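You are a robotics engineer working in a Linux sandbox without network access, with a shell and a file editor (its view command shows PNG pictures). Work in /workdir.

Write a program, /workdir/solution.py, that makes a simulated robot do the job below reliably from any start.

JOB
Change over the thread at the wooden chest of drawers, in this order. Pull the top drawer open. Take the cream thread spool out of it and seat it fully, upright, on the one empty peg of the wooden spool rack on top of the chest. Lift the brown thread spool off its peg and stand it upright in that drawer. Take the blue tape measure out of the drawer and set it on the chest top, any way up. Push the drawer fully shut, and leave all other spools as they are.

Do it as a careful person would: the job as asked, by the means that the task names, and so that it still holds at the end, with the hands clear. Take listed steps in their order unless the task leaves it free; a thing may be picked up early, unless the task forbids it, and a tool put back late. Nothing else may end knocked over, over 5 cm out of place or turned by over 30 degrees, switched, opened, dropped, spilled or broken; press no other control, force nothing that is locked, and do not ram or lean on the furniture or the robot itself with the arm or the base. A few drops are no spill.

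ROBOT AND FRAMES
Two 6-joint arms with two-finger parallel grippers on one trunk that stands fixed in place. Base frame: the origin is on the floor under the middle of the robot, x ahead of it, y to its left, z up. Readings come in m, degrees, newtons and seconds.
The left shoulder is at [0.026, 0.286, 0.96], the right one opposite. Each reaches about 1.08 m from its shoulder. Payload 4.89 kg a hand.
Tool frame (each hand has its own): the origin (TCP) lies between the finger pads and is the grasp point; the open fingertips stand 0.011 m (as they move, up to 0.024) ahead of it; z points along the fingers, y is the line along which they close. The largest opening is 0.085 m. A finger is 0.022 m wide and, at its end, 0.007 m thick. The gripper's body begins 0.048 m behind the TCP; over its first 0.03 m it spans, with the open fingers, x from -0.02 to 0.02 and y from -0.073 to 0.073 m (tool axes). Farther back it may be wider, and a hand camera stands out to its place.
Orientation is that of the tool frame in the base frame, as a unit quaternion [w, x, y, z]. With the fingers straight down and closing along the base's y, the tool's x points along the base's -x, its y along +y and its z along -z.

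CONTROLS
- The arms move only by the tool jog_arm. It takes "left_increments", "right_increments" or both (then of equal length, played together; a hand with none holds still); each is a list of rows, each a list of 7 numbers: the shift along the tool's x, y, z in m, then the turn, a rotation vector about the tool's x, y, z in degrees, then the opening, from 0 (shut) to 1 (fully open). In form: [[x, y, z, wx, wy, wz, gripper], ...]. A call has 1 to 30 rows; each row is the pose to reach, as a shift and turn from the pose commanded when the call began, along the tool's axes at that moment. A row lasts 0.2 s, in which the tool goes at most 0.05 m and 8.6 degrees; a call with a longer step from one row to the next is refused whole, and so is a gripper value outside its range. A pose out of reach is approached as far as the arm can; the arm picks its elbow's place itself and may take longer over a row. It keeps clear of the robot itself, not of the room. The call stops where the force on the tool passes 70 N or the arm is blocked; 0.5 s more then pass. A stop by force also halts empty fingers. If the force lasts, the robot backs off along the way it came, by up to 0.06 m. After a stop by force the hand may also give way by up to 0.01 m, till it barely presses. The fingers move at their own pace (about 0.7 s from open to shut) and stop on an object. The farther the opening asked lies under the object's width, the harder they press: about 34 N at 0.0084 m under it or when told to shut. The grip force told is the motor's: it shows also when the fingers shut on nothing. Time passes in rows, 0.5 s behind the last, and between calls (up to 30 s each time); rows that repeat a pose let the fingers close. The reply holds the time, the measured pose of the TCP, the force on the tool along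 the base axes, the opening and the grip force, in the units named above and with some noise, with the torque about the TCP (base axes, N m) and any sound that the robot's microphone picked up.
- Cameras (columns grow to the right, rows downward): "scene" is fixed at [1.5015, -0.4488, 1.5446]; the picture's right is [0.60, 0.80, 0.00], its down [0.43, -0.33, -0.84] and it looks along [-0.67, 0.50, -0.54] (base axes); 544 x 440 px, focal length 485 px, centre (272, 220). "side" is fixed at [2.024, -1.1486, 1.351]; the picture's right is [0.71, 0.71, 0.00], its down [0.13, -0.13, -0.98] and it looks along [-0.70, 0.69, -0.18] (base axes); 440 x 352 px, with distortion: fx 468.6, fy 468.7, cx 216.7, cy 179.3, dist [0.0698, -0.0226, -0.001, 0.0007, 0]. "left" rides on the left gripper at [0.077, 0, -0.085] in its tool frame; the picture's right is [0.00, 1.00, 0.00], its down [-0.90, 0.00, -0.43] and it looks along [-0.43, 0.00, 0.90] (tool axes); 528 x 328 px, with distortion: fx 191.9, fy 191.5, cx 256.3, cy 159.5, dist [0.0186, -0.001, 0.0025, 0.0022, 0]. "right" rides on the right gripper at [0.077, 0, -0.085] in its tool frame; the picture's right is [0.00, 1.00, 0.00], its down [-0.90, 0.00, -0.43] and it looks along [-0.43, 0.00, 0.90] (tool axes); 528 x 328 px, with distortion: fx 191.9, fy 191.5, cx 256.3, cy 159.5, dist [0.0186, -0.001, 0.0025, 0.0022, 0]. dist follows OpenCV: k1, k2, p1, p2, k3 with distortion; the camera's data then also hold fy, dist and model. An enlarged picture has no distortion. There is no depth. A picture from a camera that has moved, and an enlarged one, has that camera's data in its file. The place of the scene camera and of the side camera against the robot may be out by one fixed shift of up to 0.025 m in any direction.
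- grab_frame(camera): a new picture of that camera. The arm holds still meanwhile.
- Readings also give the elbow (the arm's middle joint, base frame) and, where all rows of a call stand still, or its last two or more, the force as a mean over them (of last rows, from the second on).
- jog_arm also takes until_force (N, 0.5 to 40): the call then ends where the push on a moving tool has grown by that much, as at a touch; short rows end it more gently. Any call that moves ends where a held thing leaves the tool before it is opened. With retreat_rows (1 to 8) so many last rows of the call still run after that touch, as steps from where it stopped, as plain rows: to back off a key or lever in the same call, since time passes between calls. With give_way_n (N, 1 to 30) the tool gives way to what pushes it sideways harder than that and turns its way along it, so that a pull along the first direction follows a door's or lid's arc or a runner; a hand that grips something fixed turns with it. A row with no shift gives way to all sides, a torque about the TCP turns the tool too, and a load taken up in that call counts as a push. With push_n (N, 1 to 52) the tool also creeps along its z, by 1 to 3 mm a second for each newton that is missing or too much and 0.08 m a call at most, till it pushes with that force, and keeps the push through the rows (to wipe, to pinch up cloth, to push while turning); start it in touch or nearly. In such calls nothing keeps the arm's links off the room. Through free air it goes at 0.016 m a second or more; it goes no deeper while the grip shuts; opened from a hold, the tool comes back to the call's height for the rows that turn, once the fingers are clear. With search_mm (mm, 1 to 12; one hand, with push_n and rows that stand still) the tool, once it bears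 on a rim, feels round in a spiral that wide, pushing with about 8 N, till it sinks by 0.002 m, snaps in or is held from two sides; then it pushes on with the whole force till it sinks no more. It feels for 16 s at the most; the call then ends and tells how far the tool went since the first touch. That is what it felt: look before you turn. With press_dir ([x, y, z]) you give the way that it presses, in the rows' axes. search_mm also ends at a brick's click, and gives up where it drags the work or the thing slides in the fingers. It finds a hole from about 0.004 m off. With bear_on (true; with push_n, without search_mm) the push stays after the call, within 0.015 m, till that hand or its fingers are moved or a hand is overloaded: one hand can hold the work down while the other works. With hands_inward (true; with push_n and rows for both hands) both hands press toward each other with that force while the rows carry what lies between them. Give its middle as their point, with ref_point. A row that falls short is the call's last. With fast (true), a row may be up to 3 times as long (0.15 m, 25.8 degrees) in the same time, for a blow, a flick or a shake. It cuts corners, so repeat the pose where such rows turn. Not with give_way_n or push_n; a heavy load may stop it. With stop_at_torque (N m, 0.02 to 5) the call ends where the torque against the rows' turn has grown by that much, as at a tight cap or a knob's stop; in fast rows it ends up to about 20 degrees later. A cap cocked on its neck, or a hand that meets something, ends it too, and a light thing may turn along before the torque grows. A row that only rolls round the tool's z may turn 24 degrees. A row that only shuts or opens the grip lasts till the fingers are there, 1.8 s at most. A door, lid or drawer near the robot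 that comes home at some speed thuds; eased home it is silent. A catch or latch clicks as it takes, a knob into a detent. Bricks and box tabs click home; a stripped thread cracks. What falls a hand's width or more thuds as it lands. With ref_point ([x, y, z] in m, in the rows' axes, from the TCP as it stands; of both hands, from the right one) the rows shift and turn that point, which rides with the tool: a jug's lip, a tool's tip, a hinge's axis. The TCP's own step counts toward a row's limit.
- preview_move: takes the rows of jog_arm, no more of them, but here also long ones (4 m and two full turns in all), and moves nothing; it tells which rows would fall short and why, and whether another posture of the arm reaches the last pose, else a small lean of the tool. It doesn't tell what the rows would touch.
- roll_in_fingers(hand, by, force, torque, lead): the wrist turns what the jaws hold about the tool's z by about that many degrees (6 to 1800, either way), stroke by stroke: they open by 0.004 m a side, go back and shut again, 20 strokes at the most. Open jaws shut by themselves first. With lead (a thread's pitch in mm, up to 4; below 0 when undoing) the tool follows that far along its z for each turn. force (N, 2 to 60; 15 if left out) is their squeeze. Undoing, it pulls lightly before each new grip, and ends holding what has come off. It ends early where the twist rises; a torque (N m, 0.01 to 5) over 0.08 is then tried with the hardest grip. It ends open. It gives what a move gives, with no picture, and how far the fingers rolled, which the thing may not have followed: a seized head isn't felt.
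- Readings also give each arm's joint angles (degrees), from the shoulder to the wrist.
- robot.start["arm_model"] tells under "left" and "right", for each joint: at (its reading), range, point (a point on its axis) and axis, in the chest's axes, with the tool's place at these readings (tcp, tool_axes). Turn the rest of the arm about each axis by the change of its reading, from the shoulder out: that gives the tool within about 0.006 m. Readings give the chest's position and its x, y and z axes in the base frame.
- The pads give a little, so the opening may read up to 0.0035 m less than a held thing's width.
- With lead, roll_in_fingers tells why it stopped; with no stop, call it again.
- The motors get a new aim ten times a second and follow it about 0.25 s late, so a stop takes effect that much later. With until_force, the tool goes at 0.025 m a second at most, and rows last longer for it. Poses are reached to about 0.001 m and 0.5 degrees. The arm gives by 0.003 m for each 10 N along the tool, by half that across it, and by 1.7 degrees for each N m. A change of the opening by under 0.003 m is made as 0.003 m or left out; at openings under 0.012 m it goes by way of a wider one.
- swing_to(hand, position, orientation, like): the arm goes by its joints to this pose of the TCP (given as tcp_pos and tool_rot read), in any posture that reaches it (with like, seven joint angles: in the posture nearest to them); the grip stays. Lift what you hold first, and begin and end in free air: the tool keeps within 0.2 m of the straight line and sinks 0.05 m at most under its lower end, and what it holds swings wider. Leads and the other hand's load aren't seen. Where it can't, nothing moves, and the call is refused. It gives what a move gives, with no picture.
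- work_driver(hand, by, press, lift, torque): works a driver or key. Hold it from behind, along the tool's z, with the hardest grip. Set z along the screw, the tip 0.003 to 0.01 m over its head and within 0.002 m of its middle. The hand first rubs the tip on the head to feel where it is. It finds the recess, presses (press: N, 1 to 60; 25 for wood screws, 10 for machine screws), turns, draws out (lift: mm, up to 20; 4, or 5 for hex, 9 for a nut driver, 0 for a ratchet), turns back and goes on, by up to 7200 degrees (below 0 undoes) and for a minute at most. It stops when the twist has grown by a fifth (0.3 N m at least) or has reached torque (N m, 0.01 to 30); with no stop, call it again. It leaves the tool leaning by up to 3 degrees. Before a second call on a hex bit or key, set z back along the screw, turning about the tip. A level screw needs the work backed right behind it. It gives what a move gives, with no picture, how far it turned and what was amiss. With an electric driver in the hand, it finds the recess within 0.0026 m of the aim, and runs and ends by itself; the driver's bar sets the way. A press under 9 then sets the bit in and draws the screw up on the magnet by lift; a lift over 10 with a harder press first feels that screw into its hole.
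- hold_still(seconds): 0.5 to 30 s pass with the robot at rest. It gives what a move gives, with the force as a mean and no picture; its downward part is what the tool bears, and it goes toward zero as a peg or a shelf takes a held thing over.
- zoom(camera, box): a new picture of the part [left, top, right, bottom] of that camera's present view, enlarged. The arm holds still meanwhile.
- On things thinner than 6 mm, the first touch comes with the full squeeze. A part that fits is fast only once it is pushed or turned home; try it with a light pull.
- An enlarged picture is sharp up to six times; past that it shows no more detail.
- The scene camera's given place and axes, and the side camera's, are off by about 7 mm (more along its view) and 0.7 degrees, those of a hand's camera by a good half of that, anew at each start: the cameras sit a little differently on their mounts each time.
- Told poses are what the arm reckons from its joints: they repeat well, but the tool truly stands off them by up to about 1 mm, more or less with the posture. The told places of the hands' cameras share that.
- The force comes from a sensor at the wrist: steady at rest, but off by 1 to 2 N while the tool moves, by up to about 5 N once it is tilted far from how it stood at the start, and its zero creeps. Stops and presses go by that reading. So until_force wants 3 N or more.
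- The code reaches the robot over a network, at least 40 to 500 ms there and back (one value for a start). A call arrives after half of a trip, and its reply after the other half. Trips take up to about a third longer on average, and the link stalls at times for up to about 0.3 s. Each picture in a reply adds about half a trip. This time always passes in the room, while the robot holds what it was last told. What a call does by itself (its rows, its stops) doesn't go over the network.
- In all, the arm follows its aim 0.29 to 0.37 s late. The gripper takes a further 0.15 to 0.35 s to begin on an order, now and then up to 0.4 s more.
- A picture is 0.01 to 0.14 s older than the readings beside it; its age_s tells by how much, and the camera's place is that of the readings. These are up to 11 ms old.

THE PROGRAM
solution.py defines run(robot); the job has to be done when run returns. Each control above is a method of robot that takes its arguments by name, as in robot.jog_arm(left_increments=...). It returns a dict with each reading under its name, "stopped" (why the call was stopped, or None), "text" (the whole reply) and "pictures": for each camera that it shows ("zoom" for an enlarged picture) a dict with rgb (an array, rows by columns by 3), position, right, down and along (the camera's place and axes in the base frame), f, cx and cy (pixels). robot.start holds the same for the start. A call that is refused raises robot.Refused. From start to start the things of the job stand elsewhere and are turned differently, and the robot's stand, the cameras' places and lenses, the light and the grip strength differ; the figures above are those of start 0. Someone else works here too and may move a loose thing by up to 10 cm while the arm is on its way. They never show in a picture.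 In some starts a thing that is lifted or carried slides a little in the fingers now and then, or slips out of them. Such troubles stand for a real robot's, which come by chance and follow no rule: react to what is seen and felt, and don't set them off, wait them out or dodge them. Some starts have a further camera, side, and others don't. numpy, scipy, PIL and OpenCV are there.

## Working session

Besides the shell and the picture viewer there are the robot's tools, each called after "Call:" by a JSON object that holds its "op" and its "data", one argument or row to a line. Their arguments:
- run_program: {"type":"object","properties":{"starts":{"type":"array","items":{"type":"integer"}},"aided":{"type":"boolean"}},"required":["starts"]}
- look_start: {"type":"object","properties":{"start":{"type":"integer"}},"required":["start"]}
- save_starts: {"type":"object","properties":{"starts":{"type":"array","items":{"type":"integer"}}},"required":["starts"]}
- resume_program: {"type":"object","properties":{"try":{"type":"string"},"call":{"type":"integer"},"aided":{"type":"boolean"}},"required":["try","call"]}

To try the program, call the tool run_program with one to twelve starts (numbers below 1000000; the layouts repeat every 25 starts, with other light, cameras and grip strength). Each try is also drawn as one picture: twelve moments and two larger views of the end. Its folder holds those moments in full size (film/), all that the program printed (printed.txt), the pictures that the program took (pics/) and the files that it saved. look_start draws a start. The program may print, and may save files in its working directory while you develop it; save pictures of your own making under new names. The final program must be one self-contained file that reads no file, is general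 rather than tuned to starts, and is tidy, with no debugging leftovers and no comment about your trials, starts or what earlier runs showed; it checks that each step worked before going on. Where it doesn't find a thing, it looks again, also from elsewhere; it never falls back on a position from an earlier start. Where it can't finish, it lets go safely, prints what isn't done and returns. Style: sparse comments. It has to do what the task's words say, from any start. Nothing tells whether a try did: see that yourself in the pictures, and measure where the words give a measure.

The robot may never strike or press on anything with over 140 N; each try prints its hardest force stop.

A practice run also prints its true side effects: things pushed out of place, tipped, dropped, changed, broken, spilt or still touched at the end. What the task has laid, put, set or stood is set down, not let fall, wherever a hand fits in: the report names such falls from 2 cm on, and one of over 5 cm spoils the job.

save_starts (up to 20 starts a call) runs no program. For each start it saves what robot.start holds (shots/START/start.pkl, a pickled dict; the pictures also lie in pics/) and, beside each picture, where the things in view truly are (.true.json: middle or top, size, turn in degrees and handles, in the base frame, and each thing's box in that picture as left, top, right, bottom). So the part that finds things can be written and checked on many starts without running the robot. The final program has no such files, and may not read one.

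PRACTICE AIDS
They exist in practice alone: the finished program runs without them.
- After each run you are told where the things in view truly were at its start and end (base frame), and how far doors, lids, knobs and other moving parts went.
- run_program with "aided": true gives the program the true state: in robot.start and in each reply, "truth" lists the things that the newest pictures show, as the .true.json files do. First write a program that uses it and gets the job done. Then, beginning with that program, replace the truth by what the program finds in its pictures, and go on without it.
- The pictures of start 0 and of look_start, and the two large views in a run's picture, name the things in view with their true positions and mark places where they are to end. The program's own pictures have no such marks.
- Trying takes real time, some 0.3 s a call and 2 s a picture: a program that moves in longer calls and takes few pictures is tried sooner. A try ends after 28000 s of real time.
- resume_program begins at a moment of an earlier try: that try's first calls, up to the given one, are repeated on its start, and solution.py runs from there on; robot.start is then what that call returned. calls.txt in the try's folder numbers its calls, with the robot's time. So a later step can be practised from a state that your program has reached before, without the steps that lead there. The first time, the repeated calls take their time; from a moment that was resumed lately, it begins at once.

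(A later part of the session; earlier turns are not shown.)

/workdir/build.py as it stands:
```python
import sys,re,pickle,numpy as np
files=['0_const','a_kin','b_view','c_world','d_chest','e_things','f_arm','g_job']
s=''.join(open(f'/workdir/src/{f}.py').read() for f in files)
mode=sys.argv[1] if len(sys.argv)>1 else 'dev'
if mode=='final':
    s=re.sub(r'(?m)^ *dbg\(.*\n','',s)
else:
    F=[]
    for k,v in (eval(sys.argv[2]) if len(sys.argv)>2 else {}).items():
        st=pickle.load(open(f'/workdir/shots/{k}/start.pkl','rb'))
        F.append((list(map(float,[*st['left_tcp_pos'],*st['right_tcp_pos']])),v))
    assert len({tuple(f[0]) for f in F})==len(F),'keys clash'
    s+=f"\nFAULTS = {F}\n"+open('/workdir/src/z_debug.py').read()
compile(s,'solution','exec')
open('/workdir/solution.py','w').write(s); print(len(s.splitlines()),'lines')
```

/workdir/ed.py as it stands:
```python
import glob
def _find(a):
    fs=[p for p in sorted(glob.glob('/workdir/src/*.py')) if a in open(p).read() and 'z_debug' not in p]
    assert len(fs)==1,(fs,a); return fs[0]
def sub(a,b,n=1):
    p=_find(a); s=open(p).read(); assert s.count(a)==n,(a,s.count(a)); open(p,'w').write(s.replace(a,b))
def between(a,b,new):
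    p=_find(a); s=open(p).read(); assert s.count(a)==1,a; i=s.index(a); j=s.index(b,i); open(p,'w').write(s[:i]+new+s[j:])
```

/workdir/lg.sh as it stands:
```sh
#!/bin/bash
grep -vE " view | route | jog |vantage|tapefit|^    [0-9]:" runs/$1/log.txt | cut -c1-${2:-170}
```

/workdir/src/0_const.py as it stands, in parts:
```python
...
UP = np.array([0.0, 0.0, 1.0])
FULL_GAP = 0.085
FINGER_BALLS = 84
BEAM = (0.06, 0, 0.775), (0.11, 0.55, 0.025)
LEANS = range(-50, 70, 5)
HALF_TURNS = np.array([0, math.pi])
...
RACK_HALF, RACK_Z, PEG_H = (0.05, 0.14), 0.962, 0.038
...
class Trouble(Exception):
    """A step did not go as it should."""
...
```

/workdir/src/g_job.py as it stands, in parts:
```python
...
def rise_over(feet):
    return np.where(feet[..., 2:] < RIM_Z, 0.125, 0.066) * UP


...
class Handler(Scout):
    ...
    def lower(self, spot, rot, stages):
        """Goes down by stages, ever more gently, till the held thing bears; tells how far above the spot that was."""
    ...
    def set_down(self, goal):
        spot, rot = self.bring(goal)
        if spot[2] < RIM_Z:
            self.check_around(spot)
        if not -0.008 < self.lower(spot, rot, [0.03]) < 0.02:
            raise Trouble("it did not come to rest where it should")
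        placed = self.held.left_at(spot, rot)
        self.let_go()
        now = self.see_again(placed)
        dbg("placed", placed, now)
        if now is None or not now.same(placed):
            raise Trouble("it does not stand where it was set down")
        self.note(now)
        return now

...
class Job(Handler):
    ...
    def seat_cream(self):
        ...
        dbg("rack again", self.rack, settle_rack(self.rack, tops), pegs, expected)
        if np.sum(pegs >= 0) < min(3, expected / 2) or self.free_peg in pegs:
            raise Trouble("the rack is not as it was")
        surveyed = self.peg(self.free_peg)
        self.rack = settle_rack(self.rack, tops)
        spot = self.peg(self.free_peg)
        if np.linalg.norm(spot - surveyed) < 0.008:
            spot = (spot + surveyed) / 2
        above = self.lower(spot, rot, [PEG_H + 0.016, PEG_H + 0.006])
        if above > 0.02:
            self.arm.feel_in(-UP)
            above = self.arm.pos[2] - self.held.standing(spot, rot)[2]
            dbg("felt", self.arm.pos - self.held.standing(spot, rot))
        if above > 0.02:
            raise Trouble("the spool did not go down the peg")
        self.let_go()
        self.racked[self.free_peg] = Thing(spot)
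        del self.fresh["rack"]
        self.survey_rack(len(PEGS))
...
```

```bash
cd /workdir; ./lg.sh 030_start136 150 | grep -vE "hidden|^    T|lyingfit" | sed -n 8,80p
```

```text
[16 33 76] pegs {0} 9 0.0608 0.3536
[16 33 76] knob [   -inf    -inf -2.7367    -inf] right -1 [ 0.      0.9397 -0.342 ]
[20 46 94] knob offset 0.0042
[26 72 142] slid 0.3446
[32 81 159] calibrated right None
[36 91 174] calibrated right None
[39 95 188] calibrated right [-0.0043  0.0021 -0.0082  0.0022 -0.001  -0.004 ]
[39 95 190] rack F(0.7504,0.2095,-0.13) [0.7795 0.7497 0.6807] 
[50 118 257] survey 
[50 118 270] plan -13.3689 right -15 [0.0052 0.     0.0313] [ 0.1663 -0.1983 -0.9659] False
[53 137 288] again T([ 0.826  -0.1873  0.769 ],h0.0540,c[0.75 0.69 0.55]) T([ 0.8267 -0.1866  0.769 ],h0.0540,c[0.75 0.69 0.55])
[57 143 298] gripped 0.0292 [-0.2  0.4  0.4] [0.     0.0003 0.0001]
[58 146 302] bring [-0.2738 -0.189   0.962 ] -4.7438 [ 0.1983 -0.1664 -0.9659]
[59 151 308] TROUBLE the right arm was stopped: stopped in row 15 (right hand): the held thing left the tool; the commanded pose is now the measured o
[67 161 327] rack F(0.7504,0.2097,-0.13) [0.8763 0.8478 0.7695] 
[78 181 381] survey 
[130 257 519] ends T([0.7495 0.0669 0.769 ],h0.0290,yaw109.9,c[0.75 0.69 0.55]) T([0.7495 0.0665 0.769 ],h0.0290,yaw111.2,c[0.75 0.69 0.55]) 9.1478
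[130 257 535] plan -21.9499 right -30 [0.     0.     0.0165] [-0.1699  0.4702 -0.866 ] True
[135 288 576] again T([0.7495 0.0669 0.769 ],h0.0290,yaw109.9,c[0.75 0.69 0.55]) T([0.7487 0.0691 0.769 ],h0.0290,yaw110.3,c[0.75 0.69 0.55])
[139 296 587] gripped 0.0545 [-0.3  0.3  0.6] [-0.0001 -0.0001  0.0004]
[140 298 591] TROUBLE the right arm was stopped: stopped in row 6 (right hand): the held thing left the tool; the commanded pose is now the measured o
[149 314 616] rack F(0.7500,0.2089,-0.13) [0.8037 0.7728 0.7029] 
[158 325 644] survey 
[164 345 675] ends T([0.7582 0.0509 0.769 ],h0.0290,yaw113.9,c[0.75 0.69 0.55]) T([0.7578 0.0494 0.769 ],h0.0290,yaw116.4,c[0.75 0.69 0.55]) 5.3046
[164 345 688] plan -23.5768 right -30 [0.     0.     0.0165] [-0.0773  0.494  -0.866 ] False
[168 369 710] again T([0.7582 0.0509 0.769 ],h0.0290,yaw113.9,c[0.75 0.69 0.55]) T([0.7581 0.0522 0.769 ],h0.0290,yaw114.2,c[0.75 0.69 0.55])
[172 377 721] gripped 0.0589 [-0.3  0.4  0.4] [-0.0001 -0.0002  0.0001]
[173 380 728] bring [-0.2855 -0.4155  0.769 ] -10.6044 [-0.25  -0.433 -0.866]
[177 395 749] TROUBLE the right arm was stopped: stopped in row 6 (right hand): the held thing left the tool; the commanded pose is now the measured o
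[187 410 771] rack F(0.7508,0.2089,-0.24) [0.8037 0.7843 0.7251] 
[196 421 804] survey 
[196 421 812] plan -8.9294 right 5 [-0.0012  0.      0.0189] [ 0.05    0.0714 -0.9962] False
[199 442 843] again T([ 0.7502 -0.1423  0.769 ],h0.0540,c[0.75 0.69 0.55]) T([ 0.7501 -0.1426  0.769 ],h0.0540,c[0.75 0.69 0.55])
[203 449 857] gripped 0.0281 [-0.4  0.5 -0.3] [ 0.0005  0.0002 -0.0003]
[204 452 865] bring [-0.2735 -0.1896  0.962 ] -4.8420 [ 0.0668  0.056  -0.9962]
[206 455 874] rack again F(0.7508,0.2089,-0.24) F(0.7503,0.2095,-0.09) [5 1 6 2 7 3] 6
[209 463 893] lowered [-0.0001 -0.0005 -0.0005] [0.  0.9 1.1]
[218 474 920] rack F(0.7502,0.2087,-0.15) [0.8521 0.8247 0.7547] 
[218 474 920] seated [ 0.     -0.0004  0.    ]
[218 474 923] plan -14.6244 left -10 [0.0024 0.     0.0188] [ 0.1422 -0.0996 -0.9848] False
[222 489 944] again T([0.7734 0.3125 0.962 ],h0.0540,c[0.26 0.17 0.1 ]) T([0.7734 0.3128 0.962 ],h0.0540,c[0.26 0.17 0.1 ])
[225 495 955] gripped 0.0288 [-0.1 -0.3  0.7] [-0.0003  0.      0.0005]
[226 498 960] bring [-0.298  -0.3355  0.769 ] -7.1978 [ 0.1736 -0.     -0.9848]
[230 508 987] lowered [-0.0001 -0.0004  0.0006] [ 0.4 -1.   0.7]
[233 513 996] placed T([ 0.703  -0.0409  0.769 ],h0.0540,c[0.26 0.17 0.1 ]) T([ 0.7025 -0.0418  0.769 ],h0.0540,c[0.26 0.17 0.1 ])
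[233 513 1000] plan -1.8054 right 30 [-0.0028  0.      0.0048] [ 0.117  -0.4861 -0.866 ] False
[237 526 1020] again T([ 0.8902 -0.1836  0.769 ],h0.0670,yaw103.6) T([ 0.8903 -0.1837  0.769 ],h0.0670,yaw103.7)
[241 535 1033] gripped 0.0320 [0.1 1.1 0.5] [-0.0002  0.0001  0.0002]
[242 538 1040] bring [-0.34  -0.165  0.95 ] 4.4318 [ 0.3536  0.3536 -0.866 ]
[246 552 1066] lowered [ 0.0001 -0.0006  0.0157] [-0.2  1.3 -2.2]
[249 555 1073] placed T([0.6609 0.1296 0.95  ],h0.0670,yaw45.0) T([0.66   0.1308 0.95  ],h0.0670,yaw48.5)
[249 555 1073] knob [   -inf    -inf -2.4367    -inf] right -1 [ 0.      0.9397 -0.342 ]
[252 563 1084] knob offset -0.0004
[258 590 1144] slid -0.0054
```

View /workdir/runs/030_start136/film.png

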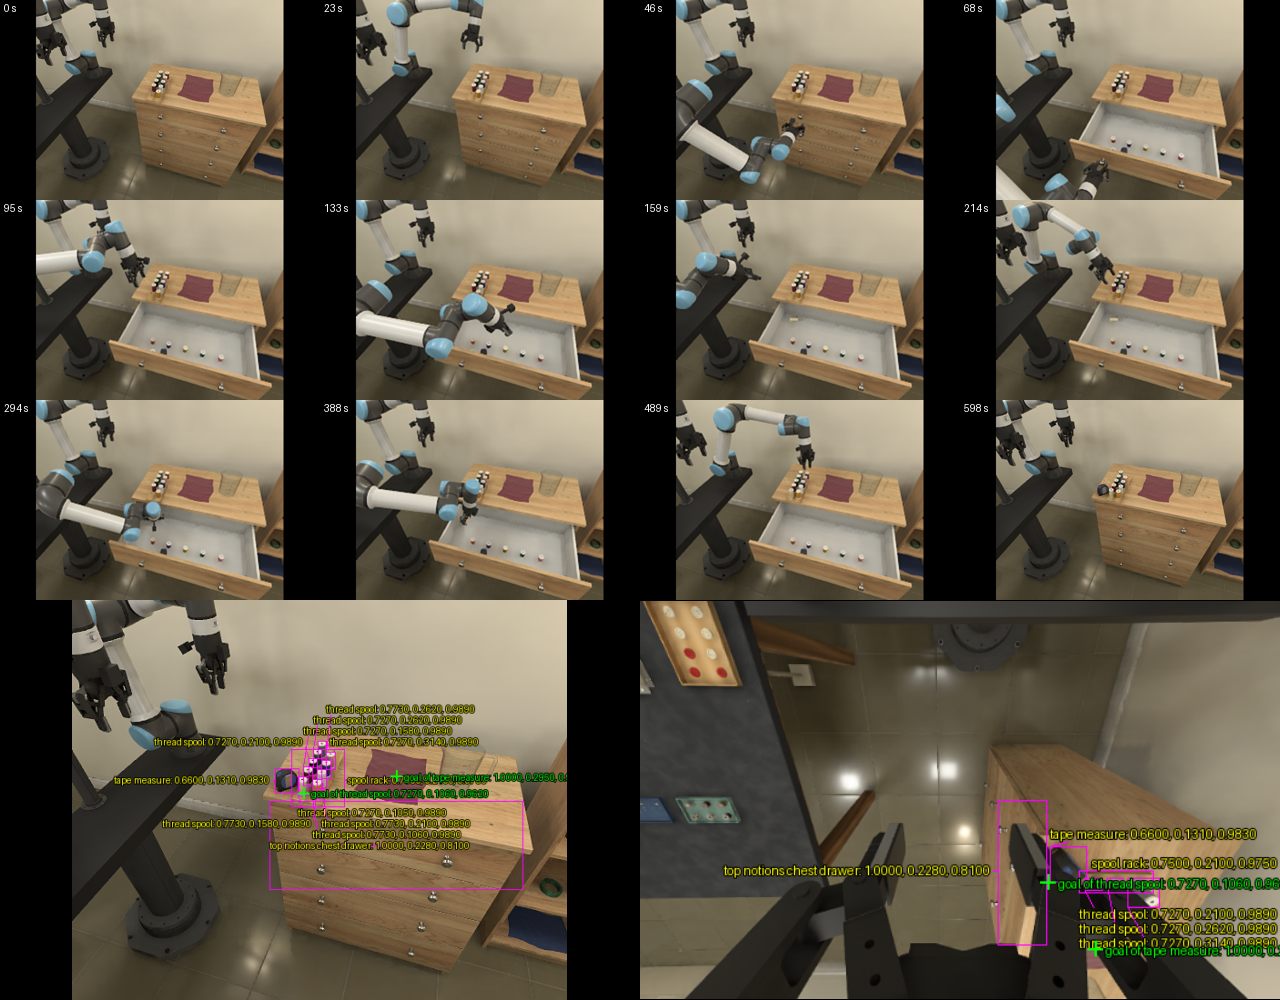

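```bash
cd /workdir; for d in runs/01[4-9]* runs/02* runs/03*; do grep -H "lowered" $d/log.txt 2>/dev/null; done | sed 's/\[[0-9 ]*\] lowered//' | tr -d '[]' | awk '{if($4>0.003||$4<-0.003) print}' | cut -c1-100; echo; grep -h "lowered" runs/02*/log.txt runs/03*/log.txt | wc -l; grep -H "left the tool" runs/0{23,25,29,30}*/log.txt | grep TROUBLE | cut -c1-90
```

```text
runs/014_start0/log.txt: -0.0004  0.0001  0.006  -0.1 -0.1  1.4
runs/014_start0/log.txt: -0.0001  0.0003  0.004   0.2 -0.4 -2. 
runs/014_start5/log.txt: -0.      0.0003  0.0377 -0.1  0.4  1.8
runs/014_start5/log.txt: -0.0006  0.0002  0.0105  0.   0.9 -1.4
runs/015_start16/log.txt: -0.0003 -0.0005  0.0379 -0.6  0.2  0. 
runs/015_start18/log.txt: -0.0001 -0.0005  0.0059 -0.2 -0.2 -0.7
runs/015_start20/log.txt:  0.0002 -0.0008  0.0039  0.4  0.7 -1.6
runs/015_start23/log.txt: -0.      0.0003  0.0087 -0.6 -0.2 -2.1
runs/015_start8/log.txt:  0.0003 -0.0006  0.004   2.2  0.8 -3.2
runs/016_start17/log.txt:  0.0004 -0.0001  0.0058  0.5  0.1 -2.2
runs/016_start20/log.txt: -0.0001 -0.0001  0.008   1.2  0.  -1.3
runs/019_start25/log.txt: 0.0009 0.0003 0.037  -0.2 -0.4 -1.2
runs/023_start101/log.txt:  0.0002 -0.0002  0.0032  0.2 -0.4 -4. 
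runs/023_start108/log.txt: -0.0001  0.0001  0.0067  1.1  1.8 -2.1
runs/025_start117/log.txt: -0.0002 -0.      0.0069  0.3 -1.7 -3.9
runs/029_start118/log.txt: -0.0001  0.0007  0.0058  0.3 -0.3 -2.7
runs/029_start128/log.txt: -0.0002  0.0008  0.0031 -0.4  0.6 -1.3
runs/030_start133/log.txt: 0.0002 0.     0.0057  1.   0.9 -1.9
runs/030_start136/log.txt:  0.0001 -0.0006  0.0157 -0.2  1.3 -2.2
runs/030_start141/log.txt: 0.0011 0.0002 0.0174 -0.2  1.6 -1.8

190
runs/023_start110/log.txt:[81 232 414] TROUBLE the left arm was stopped: stopped in row 7 
runs/023_start110/log.txt:[107 296 513] TROUBLE the left arm was stopped: stopped in row 1
runs/029_start125/log.txt:[59 170 330] TROUBLE the right arm was stopped: stopped in row 7
runs/029_start126/log.txt:[45 147 287] TROUBLE the left arm was stopped: stopped in row 6 
runs/029_start128/log.txt:[70 187 386] TROUBLE the left arm was stopped: stopped in row 5 
runs/030_start136/log.txt:[59 151 308] TROUBLE the right arm was stopped: stopped in row 1
runs/030_start136/log.txt:[140 298 591] TROUBLE the right arm was stopped: stopped in row 
runs/030_start136/log.txt:[177 395 749] TROUBLE the right arm was stopped: stopped in row 
```

```bash
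cd /workdir; for r in 030_start141 030_start133 025_start117; do ./lg.sh $r 150 | grep -E "plan|gripped|bring|lowered|placed" | tail -5; done; grep -A12 "plan" runs/030_start141/log.txt | tail -3 >/dev/null; grep -B3 -A3 "lowered" runs/030_start141/log.txt | tail -8 | cut -c1-220
```

```text
[78 209 412] plan 0.6334 left -10 [0.0027 0.     0.0233] [-0.0988  0.1428 -0.9848] False
[85 227 439] gripped 0.0319 [0.5 0.7 0.6] [-0.0004 -0.     -0.0002]
[86 230 446] bring [-0.15  -0.165  0.95 ] 6.6922 [-0.1504  0.0868 -0.9848]
[89 240 460] lowered [ 0.0005 -0.0004  0.0002] [ 0.5  0.7 -1.6]
[92 243 467] placed T([0.8338 0.2263 0.95  ],h0.0670,yaw-165.2) T([0.8345 0.226  0.95  ],h0.0670,yaw194.2)
[86 218 418] plan -3.4956 right 30 [-0.0078  0.      0.0214] [-0.4425 -0.2328 -0.866 ] False
[94 239 445] gripped 0.0319 [ 0.7 -0.7  3.1] [0.0004 0.     0.0005]
[95 242 451] bring [-0.34  -0.165  0.95 ] 4.3156 [ 0.25   0.433 -0.866]
[99 255 471] lowered [0.0002 0.     0.0057] [ 1.   0.9 -1.9]
[102 259 477] placed T([0.6603 0.1301 0.95  ],h0.0670,yaw60.0) T([0.6625 0.1337 0.95  ],h0.0670,yaw60.8)
[70 180 341] plan -4.0790 left 30 [-0.0003  0.      0.0044] [-0.4311 -0.2533 -0.866 ] False
[77 200 364] gripped 0.0719 [ 0.2 -2.4 -0.4] [-0.0005  0.0002 -0.0006]
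[78 203 369] bring [-0.15  -0.165  0.95 ] 6.2725 [-0.483   0.1294 -0.866 ]
[81 212 380] lowered [-0.0002 -0.      0.0069] [ 0.3 -1.7 -3.9]
[84 216 388] placed T([0.8329 0.2261 0.95  ],h0.0670,yaw-59.9) T([0.8325 0.2269 0.95  ],h0.0670,yaw298.4)
--
[87 235 453]  jog left 14 [0.8313 0.226  1.0733] [-0.1  0.5 -3. ] 0.0319 {} None
[88 236 456]  jog left 4 [0.8321 0.2265 1.0365] [ 0.6  0.2 -2.5] 0.0319 {} None
[89 240 460]  jog left 16 [0.8326 0.2255 1.0068] [ 0.5  0.7 -1.6] 0.0319 {'until_force': 4} stopped in row 14 (left hand): the force on the tool changed by as much as was asked; the commanded pose now lies on the row's l
[89 240 460] lowered [ 0.0005 -0.0004  0.0002] [ 0.5  0.7 -1.6]
[90 241 462]  jog left 1 [0.8326 0.2255 1.0069] [0.8 0.6 0.7] 0.0476 {} None
[91 243 465]  jog left 7 [0.8314 0.2258 1.073 ] [ 0.2  1.  -0.5] 0.0476 {} None
[92 243 467]  view 28 384
```

```bash
cd /workdir; grep -B12 -A8 "0.0174" runs/030_start141/log.txt | cut -c1-200
```

```text
[47 140 271]  jog left 9 [0.621  0.4409 0.8269] [-0.3  0.7 -1. ] 0.0383 {'until_force': 4} None
[48 142 274]  jog left 1 [0.6211 0.4408 0.827 ] [-0.3  0.7 -0.8] 0.0284 {} None
[48 142 274] gripped 0.0284 [-0.3  0.7 -0.8] [ 0.0001 -0.0002  0.0001]
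[49 145 279]  jog left 11 [0.6202 0.4413 0.9513] [-0.7  0.3 -1.4] 0.0273 {} None
[49 145 280] bring [-0.2734 -0.1886  0.962 ] -4.8338 [-0.366   0.2113 -0.9063]
[49 145 280]  route left 1 [0.0249 0.0144] 0.0250
[50 148 287]  jog left 14 [0.9    0.3285 1.0866] [ 0.2  2.1 -1.5] 0.0267 {} None
[51 148 289]  view 18 192
[51 148 289] rack again F(0.9620,0.2402,224.95) F(0.9615,0.2402,224.98) [1 6 2 7 3 8 9 4] 8
[52 150 292]  jog left 3 [0.8992 0.3285 1.0741] [-0.2  1.9 -0.7] 0.0267 {} None
[53 152 295]  jog left 6 [0.8993 0.3291 1.0638] [-1.   1.1 -0.8] 0.0267 {'until_force': 4} None
[54 155 303]  jog left 20 [0.9005 0.3289 1.0373] [-0.2  1.6 -1.8] 0.0267 {'until_force': 4} stopped in row 12 (left hand): the force on the tool changed by as much as was asked; the commanded pose now
[54 155 303] lowered [0.0011 0.0002 0.0174] [-0.2  1.6 -1.8]
[55 156 306]  jog left 1 [0.9004 0.3289 1.038 ] [-0.1  1.5 -1. ] 0.0380 {} None
[56 158 308]  jog left 6 [0.8999 0.3288 1.0867] [-1.1  1.2 -1.1] 0.0380 {} None
[56 158 308] vantage left [-0.458  -0.3354  1.262 ] 8.0673
[57 160 310]  jog left 1 [0.8999 0.3288 1.0866] [-1.1  1.4 -1.4] 0.0853 {} None
[57 160 310]  route left 1 [0.0158 0.05  ] 0.0250
[58 166 316]  jog left 25 [0.9338 0.4276 1.0943] [-0.3  0.2  0.4] 0.0853 {} None
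[59 171 323]  jog left 25 [0.9437 0.554  1.149 ] [0.6 0.9 1.4] 0.0853 {} None
[60 171 324]  view 19 192
```

```bash
cd /workdir; cat > e14.py <<'E'
from ed import *
sub('0.125, 0.066) * UP','0.125, 0.078) * UP')
sub('FINGER_BALLS = 84\n','FINGER_BALLS = 84\nLONGEST_SLIDE = 0.028\n')
sub('if not -0.008 < self.lower(spot, rot, [0.03]) < 0.02:','if not -0.008 < self.lower(spot, rot, [LONGEST_SLIDE + 0.01]) < LONGEST_SLIDE:')
sub('[PEG_H + 0.016, PEG_H + 0.006]','[PEG_H + LONGEST_SLIDE, PEG_H + 0.006]')
sub('''        if above > 0.02:
            raise Trouble("the spool did not go down the peg")''','''        if above > LONGEST_SLIDE:
            raise Trouble("the spool did not go down the peg")''')
E
python3 e14.py; python3 build.py dev
```

```text
1893 lines
```

Call:
{"op": "run_program", "data": {
  "starts": [145,146,147,148,149,150,151,152,153,154,155,156]
}}

```text
start 145: the program ran to its end; ended at 464 s after 194 calls; force stops 0; side effects: none; picture: runs/031_start145/film.png
truly, at the start (base frame, m): top notions chest drawer middle [0.797, 0.051, 0.81], slid to 0.0 (shut 0.0, open 0.343); free peg top [0.904, 0.33, 0.962], turned -135.0 degrees; thread spool middle [1.019, 0.151, 0.989], turned -135.0 degrees; notions chest top top [0.845, 0.004, 0.95], turned -135.0 degrees; measuring jug middle [0.704, -0.138, 1.022], turned -135.0 degrees
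truly, at the end (base frame, m): top notions chest drawer middle [0.797, 0.051, 0.81], slid to -0.0 (shut 0.0, open 0.343); thread spool middle [0.905, 0.329, 0.989], turned -121.0 degrees; free peg top [0.904, 0.33, 0.962], turned -135.0 degrees; thread spool middle [0.82, -0.06, 0.796], turned 106.0 degrees; tape measure middle [0.833, 0.226, 0.983], turned 60.0 degrees; notions chest top top [0.845, 0.004, 0.95], turned -135.0 degrees; measuring jug middle [0.704, -0.138, 1.022], turned -135.0 degrees
truly, parts that move: top notions chest drawer slides from 0 (shut) to 343 (open) mm: 0 at the start, 0 to 343 on the way, -0 at the end; second notions chest drawer slides from 0 (shut) to 343 (open) mm: 0 at the start, 0 to 0 on the way, 0 at the end
seat cream: the left arm was stopped: stopped in row 13 (left hand): the held thing left the tool; the commanded pose is now the measured one
Done.

start 146: the program ran to its end; ended at 333 s after 119 calls; force stops 0; side effects: none; picture: runs/031_start146/film.png
truly, at the start (base frame, m): top notions chest drawer middle [0.9, 0.228, 0.81], slid to 0.0 (shut 0.0, open 0.343); free peg top [0.627, 0.106, 0.962], turned 0.0 degrees; thread spool middle [0.673, 0.314, 0.989], turned 0.0 degrees; notions chest top top [0.9, 0.295, 0.95], turned 0.0 degrees; thread spool middle [0.627, 0.158, 0.989], turned 0.0 degrees; thread spool middle [0.627, 0.21, 0.989], turned 0.0 degrees; thread spool middle [0.627, 0.262, 0.989], turned 0.0 degrees; thread spool middle [0.627, 0.314, 0.989], turned 0.0 degrees; thread spool middle [0.673, 0.158, 0.989], turned 0.0 degrees; thread spool middle [0.673, 0.106, 0.989], turned 0.0 degrees; thread spool middle [0.673, 0.21, 0.989], turned 0.0 degrees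; spool rack middle [0.65, 0.21, 0.975], turned 0.0 degrees; thread spool middle [0.673, 0.262, 0.989], turned 0.0 degrees
truly, at the end (base frame, m): top notions chest drawer middle [0.9, 0.228, 0.81], slid to 0.0 (shut 0.0, open 0.343); thread spool middle [0.627, 0.107, 0.989], turned -12.0 degrees; free peg top [0.627, 0.106, 0.962], turned 0.0 degrees; thread spool middle [0.741, 0.304, 0.796], turned -48.0 degrees; tape measure middle [0.78, 0.122, 0.983], turned -180.0 degrees; notions chest top top [0.9, 0.295, 0.95], turned 0.0 degrees; thread spool middle [0.627, 0.158, 0.989], turned 0.0 degrees; thread spool middle [0.627, 0.21, 0.989], turned 0.0 degrees; thread spool middle [0.627, 0.262, 0.989], turned 0.0 degrees; thread spool middle [0.627, 0.314, 0.989], turned 0.0 degrees; thread spool middle [0.673, 0.158, 0.989], turned 0.0 degrees; thread spool middle [0.673, 0.106, 0.989], turned 0.0 degrees; thread spool middle [0.673, 0.21, 0.989], turned 0.0 degrees; spool rack middle [0.65, 0.21, 0.975], turned 0.0 degrees; thread spool middle [0.673, 0.262, 0.989], turned 0.0 degrees
truly, parts that move: top notions chest drawer slides from 0 (shut) to 343 (open) mm: 0 at the start, 0 to 343 on the way, 0 at the end; second notions chest drawer slides from 0 (shut) to 343 (open) mm: 0 at the start, 0 to 0 on the way, 0 at the end
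Done.

start 147: the program ran to its end; ended at 281 s after 98 calls; force stops 0; side effects: none; picture: runs/031_start147/film.png
truly, at the start (base frame, m): top notions chest drawer middle [0.797, 0.051, 0.81], slid to 0.0 (shut 0.0, open 0.343); free peg top [0.904, 0.33, 0.962], turned -135.0 degrees; thread spool middle [1.019, 0.151, 0.989], turned -135.0 degrees; notions chest top top [0.845, 0.004, 0.95], turned -135.0 degrees; measuring jug middle [0.704, -0.138, 1.022], turned -135.0 degrees
truly, at the end (base frame, m): top notions chest drawer middle [0.797, 0.051, 0.81], slid to 0.0 (shut 0.0, open 0.343); thread spool middle [0.904, 0.33, 0.989], turned 16.0 degrees; free peg top [0.904, 0.33, 0.962], turned -135.0 degrees; thread spool middle [0.877, -0.004, 0.796], turned 105.0 degrees; tape measure middle [0.834, 0.225, 0.983], turned -165.0 degrees; notions chest top top [0.845, 0.004, 0.95], turned -135.0 degrees; measuring jug middle [0.704, -0.138, 1.022], turned -135.0 degrees
truly, parts that move: top notions chest drawer slides from 0 (shut) to 343 (open) mm: 0 at the start, 0 to 343 on the way, 0 at the end; second notions chest drawer slides from 0 (shut) to 343 (open) mm: 0 at the start, 0 to 0 on the way, 0 at the end
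Done.

start 148: the program ran to its end; ended at 290 s after 114 calls; force stops 0; side effects: none; picture: runs/031_start148/film.png
truly, at the start (base frame, m): top notions chest drawer middle [0.9, 0.228, 0.81], slid to 0.0 (shut 0.0, open 0.343); free peg top [0.627, 0.106, 0.962], turned 0.0 degrees; thread spool middle [0.673, 0.314, 0.989], turned 0.0 degrees; notions chest top top [0.9, 0.295, 0.95], turned 0.0 degrees; thread spool middle [0.627, 0.21, 0.989], turned 0.0 degrees; thread spool middle [0.627, 0.158, 0.989], turned 0.0 degrees; thread spool middle [0.627, 0.262, 0.989], turned 0.0 degrees; thread spool middle [0.627, 0.314, 0.989], turned 0.0 degrees; thread spool middle [0.673, 0.21, 0.989], turned 0.0 degrees; thread spool middle [0.673, 0.158, 0.989], turned 0.0 degrees; thread spool middle [0.673, 0.262, 0.989], turned 0.0 degrees; spool rack middle [0.65, 0.21, 0.975], turned 0.0 degrees; thread spool middle [0.673, 0.106, 0.989], turned 0.0 degrees
truly, at the end (base frame, m): top notions chest drawer middle [0.9, 0.228, 0.81], slid to 0.0 (shut 0.0, open 0.343); thread spool middle [0.626, 0.106, 0.989], turned -93.0 degrees; free peg top [0.627, 0.106, 0.962], turned 0.0 degrees; thread spool middle [0.603, 0.221, 0.796], turned -64.0 degrees; tape measure middle [0.78, 0.12, 0.983], turned -105.0 degrees; notions chest top top [0.9, 0.295, 0.95], turned 0.0 degrees; thread spool middle [0.627, 0.21, 0.989], turned 0.0 degrees; thread spool middle [0.627, 0.158, 0.989], turned 0.0 degrees; thread spool middle [0.627, 0.262, 0.989], turned 0.0 degrees; thread spool middle [0.627, 0.314, 0.989], turned 0.0 degrees; thread spool middle [0.673, 0.21, 0.989], turned 0.0 degrees; thread spool middle [0.673, 0.158, 0.989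], turned 0.0 degrees; thread spool middle [0.673, 0.262, 0.989], turned 0.0 degrees; spool rack middle [0.65, 0.21, 0.975], turned 0.0 degrees; thread spool middle [0.673, 0.106, 0.989], turned 0.0 degrees
truly, parts that move: top notions chest drawer slides from 0 (shut) to 343 (open) mm: 0 at the start, 0 to 343 on the way, 0 at the end; second notions chest drawer slides from 0 (shut) to 343 (open) mm: 0 at the start, 0 to 0 on the way, 0 at the end
Done.

start 149: the program ran to its end; ended at 285 s after 141 calls; force stops 0; side effects: spool cream was dragged, not carried; picture: runs/031_start149/film.png
truly, at the start (base frame, m): top notions chest drawer middle [0.4, -0.828, 0.81], slid to 0.0 (shut 0.0, open 0.343); free peg top [0.673, -0.706, 0.962], turned -180.0 degrees; thread spool middle [0.627, -0.914, 0.989], turned -180.0 degrees; notions chest top top [0.4, -0.895, 0.95], turned -180.0 degrees
truly, at the end (base frame, m): top notions chest drawer middle [0.4, -0.708, 0.81], slid to 0.1198 (shut 0.0, open 0.343); thread spool middle [0.668, -0.633, 0.796], turned 36.0 degrees; free peg top [0.673, -0.706, 0.962], turned -180.0 degrees; thread spool middle [0.627, -0.914, 0.989], turned -180.0 degrees; top notions chest drawer inside top [0.4, -0.769, 0.769], turned -180.0 degrees; tape measure middle [0.681, -0.765, 0.803], turned -129.0 degrees; notions chest top top [0.4, -0.895, 0.95], turned -180.0 degrees
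truly, parts that move: top notions chest drawer slides from 0 (shut) to 343 (open) mm: 0 at the start, 0 to 119.8 on the way, 119.8 at the end; small spray bottle trigger turns from 0 (shut) to 20 (open) degrees: -0 at the start, -0 to -0 on the way, -0 at the end; second notions chest drawer slides from 0 (shut) to 343 (open) mm: 0 at the start, 0 to 0 on the way, 0 at the end
find chest: the spool rack was not found
seat cream: it is out of the hands' reach
seat cream: it is out of the hands' reach
seat cream: it is out of the hands' reach
seat cream: it is out of the hands' reach
seat cream: it is out of the hands' reach
seat cream: it is out of the hands' reach
Not done: seat the cream spool; stand the brown spool in the drawer; set the tape measure on the top; put right what a fall may have upset in the drawer; shut the drawer

start 150: the program ran to its end; ended at 351 s after 116 calls; force stops 0; side effects: none; picture: runs/031_start150/film.png
truly, at the start (base frame, m): top notions chest drawer middle [0.95, 0.228, 0.81], slid to 0.0 (shut 0.0, open 0.343); free peg top [0.677, 0.106, 0.962], turned 0.0 degrees; thread spool middle [0.723, 0.314, 0.989], turned 0.0 degrees; notions chest top top [0.95, 0.295, 0.95], turned 0.0 degrees; thread spool middle [0.677, 0.21, 0.989], turned 0.0 degrees; thread spool middle [0.677, 0.262, 0.989], turned 0.0 degrees; thread spool middle [0.677, 0.158, 0.989], turned 0.0 degrees; thread spool middle [0.677, 0.314, 0.989], turned 0.0 degrees; thread spool middle [0.723, 0.21, 0.989], turned 0.0 degrees; thread spool middle [0.723, 0.262, 0.989], turned 0.0 degrees; thread spool middle [0.723, 0.158, 0.989], turned 0.0 degrees; spool rack middle [0.7, 0.21, 0.975], turned 0.0 degrees; thread spool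 middle [0.723, 0.106, 0.989], turned 0.0 degrees
truly, at the end (base frame, m): top notions chest drawer middle [0.95, 0.228, 0.81], slid to 0.0 (shut 0.0, open 0.343); thread spool middle [0.676, 0.107, 0.989], turned -13.0 degrees; free peg top [0.677, 0.106, 0.962], turned 0.0 degrees; thread spool middle [0.651, 0.242, 0.796], turned -65.0 degrees; tape measure middle [0.608, 0.131, 0.983], turned 180.0 degrees; notions chest top top [0.95, 0.295, 0.95], turned 0.0 degrees; thread spool middle [0.677, 0.21, 0.989], turned 0.0 degrees; thread spool middle [0.677, 0.262, 0.989], turned 0.0 degrees; thread spool middle [0.677, 0.158, 0.989], turned 0.0 degrees; thread spool middle [0.677, 0.314, 0.989], turned 0.0 degrees; thread spool middle [0.723, 0.21, 0.989], turned 0.0 degrees; thread spool middle [0.723, 0.262, 0.989], turned 0.0 degrees; thread spool middle [0.723, 0.158, 0.989], turned 0.0 degrees; spool rack middle [0.7, 0.21, 0.975], turned 0.0 degrees; thread spool middle [0.723, 0.106, 0.989], turned 0.0 degrees
truly, parts that move: top notions chest drawer slides from 0 (shut) to 343 (open) mm: 0 at the start, 0 to 343 on the way, 0 at the end; second notions chest drawer slides from 0 (shut) to 343 (open) mm: 0 at the start, 0 to 0 on the way, 0 at the end
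Done.

start 151: the program ran to its end; ended at 276 s after 100 calls; force stops 0; side effects: none; picture: runs/031_start151/film.png
truly, at the start (base frame, m): top notions chest drawer middle [0.797, 0.051, 0.81], slid to 0.0 (shut 0.0, open 0.343); free peg top [0.904, 0.33, 0.962], turned -135.0 degrees; thread spool middle [1.019, 0.151, 0.989], turned -135.0 degrees; notions chest top top [0.845, 0.004, 0.95], turned -135.0 degrees; measuring jug middle [0.704, -0.138, 1.022], turned -135.0 degrees
truly, at the end (base frame, m): top notions chest drawer middle [0.797, 0.051, 0.81], slid to 0.0 (shut 0.0, open 0.343); thread spool middle [0.905, 0.33, 0.989], turned 49.0 degrees; free peg top [0.904, 0.33, 0.962], turned -135.0 degrees; thread spool middle [0.807, -0.072, 0.796], turned 105.0 degrees; tape measure middle [0.834, 0.228, 0.983], turned 135.0 degrees; notions chest top top [0.845, 0.004, 0.95], turned -135.0 degrees; measuring jug middle [0.704, -0.138, 1.022], turned -135.0 degrees
truly, parts that move: top notions chest drawer slides from 0 (shut) to 343 (open) mm: 0 at the start, 0 to 343 on the way, 0 at the end; second notions chest drawer slides from 0 (shut) to 343 (open) mm: 0 at the start, 0 to 0 on the way, 0 at the end
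Done.

start 152: the program ran to its end; ended at 252 s after 97 calls; force stops 0; side effects: none; picture: runs/031_start152/film.png
truly, at the start (base frame, m): top notions chest drawer middle [0.797, 0.051, 0.81], slid to 0.0 (shut 0.0, open 0.343); free peg top [0.904, 0.33, 0.962], turned -135.0 degrees; thread spool middle [1.019, 0.151, 0.989], turned -135.0 degrees; notions chest top top [0.845, 0.004, 0.95], turned -135.0 degrees; measuring jug middle [0.704, -0.138, 1.022], turned -135.0 degrees; fabric offcut middle [0.847, 0.012, 0.951], its own corners [[1.019, -0.011, 0.95], [0.847, 0.175, 0.952], [0.692, 0.04, 0.951], [0.864, -0.145, 0.955]], 100% lying open
truly, at the end (base frame, m): top notions chest drawer middle [0.797, 0.051, 0.81], slid to 0.0 (shut 0.0, open 0.343); thread spool middle [0.905, 0.331, 0.989], turned 1.0 degrees; free peg top [0.904, 0.33, 0.962], turned -135.0 degrees; thread spool middle [0.807, -0.071, 0.796], turned 105.0 degrees; tape measure middle [0.834, 0.227, 0.983], turned 30.0 degrees; notions chest top top [0.845, 0.004, 0.95], turned -135.0 degrees; measuring jug middle [0.704, -0.138, 1.022], turned -135.0 degrees; fabric offcut middle [0.847, 0.012, 0.951], its own corners [[1.019, -0.011, 0.95], [0.847, 0.175, 0.952], [0.692, 0.04, 0.951], [0.864, -0.145, 0.955]], 100% lying open
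truly, parts that move: top notions chest drawer slides from 0 (shut) to 343 (open) mm: 0 at the start, 0 to 343 on the way, 0 at the end; second notions chest drawer slides from 0 (shut) to 343 (open) mm: 0 at the start, 0 to 0 on the way, 0 at the end
Done.

start 153: the program ran to its end; ended at 290 s after 97 calls; force stops 0; side effects: none; picture: runs/031_start153/film.png
truly, at the start (base frame, m): top notions chest drawer middle [0.797, 0.051, 0.81], slid to 0.0 (shut 0.0, open 0.343); free peg top [0.904, 0.33, 0.962], turned -135.0 degrees; thread spool middle [1.019, 0.151, 0.989], turned -135.0 degrees; notions chest top top [0.845, 0.004, 0.95], turned -135.0 degrees; measuring jug middle [0.704, -0.138, 1.022], turned -135.0 degrees; fabric offcut middle [0.847, 0.012, 0.951], its own corners [[1.019, -0.011, 0.95], [0.847, 0.175, 0.952], [0.692, 0.04, 0.951], [0.864, -0.145, 0.955]], 100% lying open
truly, at the end (base frame, m): top notions chest drawer middle [0.797, 0.051, 0.81], slid to -0.0 (shut 0.0, open 0.343); thread spool middle [0.905, 0.33, 0.989], turned -179.0 degrees; free peg top [0.904, 0.33, 0.962], turned -135.0 degrees; thread spool middle [0.736, -0.141, 0.796], turned 105.0 degrees; tape measure middle [0.827, 0.221, 0.983], turned 180.0 degrees; notions chest top top [0.845, 0.004, 0.95], turned -135.0 degrees; measuring jug middle [0.704, -0.138, 1.022], turned -135.0 degrees; fabric offcut middle [0.847, 0.012, 0.951], its own corners [[1.019, -0.011, 0.95], [0.847, 0.175, 0.952], [0.692, 0.04, 0.951], [0.864, -0.145, 0.955]], 100% lying open
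truly, parts that move: top notions chest drawer slides from 0 (shut) to 343 (open) mm: 0 at the start, 0 to 343 on the way, -0 at the end; second notions chest drawer slides from 0 (shut) to 343 (open) mm: 0 at the start, 0 to 0 on the way, 0 at the end
Done.

start 154: the program ran to its end; ended at 275 s after 98 calls; force stops 0; side effects: none; picture: runs/031_start154/film.png
truly, at the start (base frame, m): top notions chest drawer middle [0.797, 0.051, 0.81], slid to -0.0 (shut 0.0, open 0.343); free peg top [0.904, 0.33, 0.962], turned -135.0 degrees; thread spool middle [1.019, 0.151, 0.989], turned -135.0 degrees; notions chest top top [0.845, 0.004, 0.95], turned -135.0 degrees; measuring jug middle [0.704, -0.138, 1.022], turned -135.0 degrees
truly, at the end (base frame, m): top notions chest drawer middle [0.797, 0.051, 0.81], slid to 0.0 (shut 0.0, open 0.343); thread spool middle [0.905, 0.329, 0.989], turned -153.0 degrees; free peg top [0.904, 0.33, 0.962], turned -135.0 degrees; thread spool middle [0.821, -0.058, 0.796], turned 104.0 degrees; tape measure middle [0.833, 0.226, 0.983], turned -120.0 degrees; notions chest top top [0.845, 0.004, 0.95], turned -135.0 degrees; measuring jug middle [0.704, -0.138, 1.022], turned -135.0 degrees
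truly, parts that move: top notions chest drawer slides from 0 (shut) to 343 (open) mm: -0 at the start, -0 to 343 on the way, 0 at the end; second notions chest drawer slides from 0 (shut) to 343 (open) mm: 0 at the start, 0 to 0 on the way, 0 at the end
Done.

start 155: the program ran to its end; ended at 313 s after 117 calls; force stops 0; side effects: none; picture: runs/031_start155/film.png
truly, at the start (base frame, m): top notions chest drawer middle [1.0, 0.228, 0.81], slid to 0.0 (shut 0.0, open 0.343); free peg top [0.727, 0.106, 0.962], turned 0.0 degrees; thread spool middle [0.773, 0.314, 0.989], turned 0.0 degrees; notions chest top top [1.0, 0.295, 0.95], turned 0.0 degrees; thread spool middle [0.727, 0.262, 0.989], turned 0.0 degrees; thread spool middle [0.727, 0.314, 0.989], turned 0.0 degrees; thread spool middle [0.727, 0.21, 0.989], turned 0.0 degrees; thread spool middle [0.727, 0.158, 0.989], turned 0.0 degrees; thread spool middle [0.773, 0.262, 0.989], turned 0.0 degrees; thread spool middle [0.773, 0.21, 0.989], turned 0.0 degrees; spool rack middle [0.75, 0.21, 0.975], turned 0.0 degrees; thread spool middle [0.773, 0.158, 0.989], turned 0.0 degrees; thread spool middle [0.773, 0.106, 0.989], turned 0.0 degrees
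truly, at the end (base frame, m): top notions chest drawer middle [1.0, 0.228, 0.81], slid to 0.0 (shut 0.0, open 0.343); thread spool middle [0.727, 0.106, 0.989], turned -103.0 degrees; free peg top [0.727, 0.106, 0.962], turned 0.0 degrees; thread spool middle [0.76, 0.368, 0.796], turned 169.0 degrees; tape measure middle [0.66, 0.132, 0.983], turned -165.0 degrees; notions chest top top [1.0, 0.295, 0.95], turned 0.0 degrees; thread spool middle [0.727, 0.262, 0.989], turned 0.0 degrees; thread spool middle [0.727, 0.314, 0.989], turned 0.0 degrees; thread spool middle [0.727, 0.21, 0.989], turned 0.0 degrees; thread spool middle [0.727, 0.158, 0.989], turned 0.0 degrees; thread spool middle [0.773, 0.262, 0.989], turned 0.0 degrees; thread spool middle [0.773, 0.21, 0.989], turned 0.0 degrees; spool rack middle [0.75, 0.21, 0.975], turned 0.0 degrees; thread spool middle [0.773, 0.158, 0.989], turned 0.0 degrees; thread spool middle [0.773, 0.106, 0.989], turned 0.0 degrees
truly, parts that move: top notions chest drawer slides from 0 (shut) to 343 (open) mm: 0 at the start, 0 to 343 on the way, 0 at the end; second notions chest drawer slides from 0 (shut) to 343 (open) mm: 0 at the start, 0 to 0 on the way, 0 at the end
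Done.

start 156: the program ran to its end; ended at 279 s after 100 calls; force stops 0; side effects: none; picture: runs/031_start156/film.png
truly, at the start (base frame, m): top notions chest drawer middle [0.797, 0.051, 0.81], slid to 0.0 (shut 0.0, open 0.343); free peg top [0.904, 0.33, 0.962], turned -135.0 degrees; thread spool middle [1.019, 0.151, 0.989], turned -135.0 degrees; notions chest top top [0.845, 0.004, 0.95], turned -135.0 degrees; measuring jug middle [0.704, -0.138, 1.022], turned -135.0 degrees
truly, at the end (base frame, m): top notions chest drawer middle [0.797, 0.051, 0.81], slid to -0.0 (shut 0.0, open 0.343); thread spool middle [0.904, 0.33, 0.989], turned 135.0 degrees; free peg top [0.904, 0.33, 0.962], turned -135.0 degrees; thread spool middle [0.82, -0.058, 0.796], turned 105.0 degrees; tape measure middle [0.834, 0.227, 0.983], turned 105.0 degrees; notions chest top top [0.845, 0.004, 0.95], turned -135.0 degrees; measuring jug middle [0.704, -0.138, 1.022], turned -135.0 degrees
truly, parts that move: top notions chest drawer slides from 0 (shut) to 343 (open) mm: 0 at the start, 0 to 343 on the way, -0 at the end; second notions chest drawer slides from 0 (shut) to 343 (open) mm: 0 at the start, 0 to 0 on the way, 0 at the end
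Done.
```

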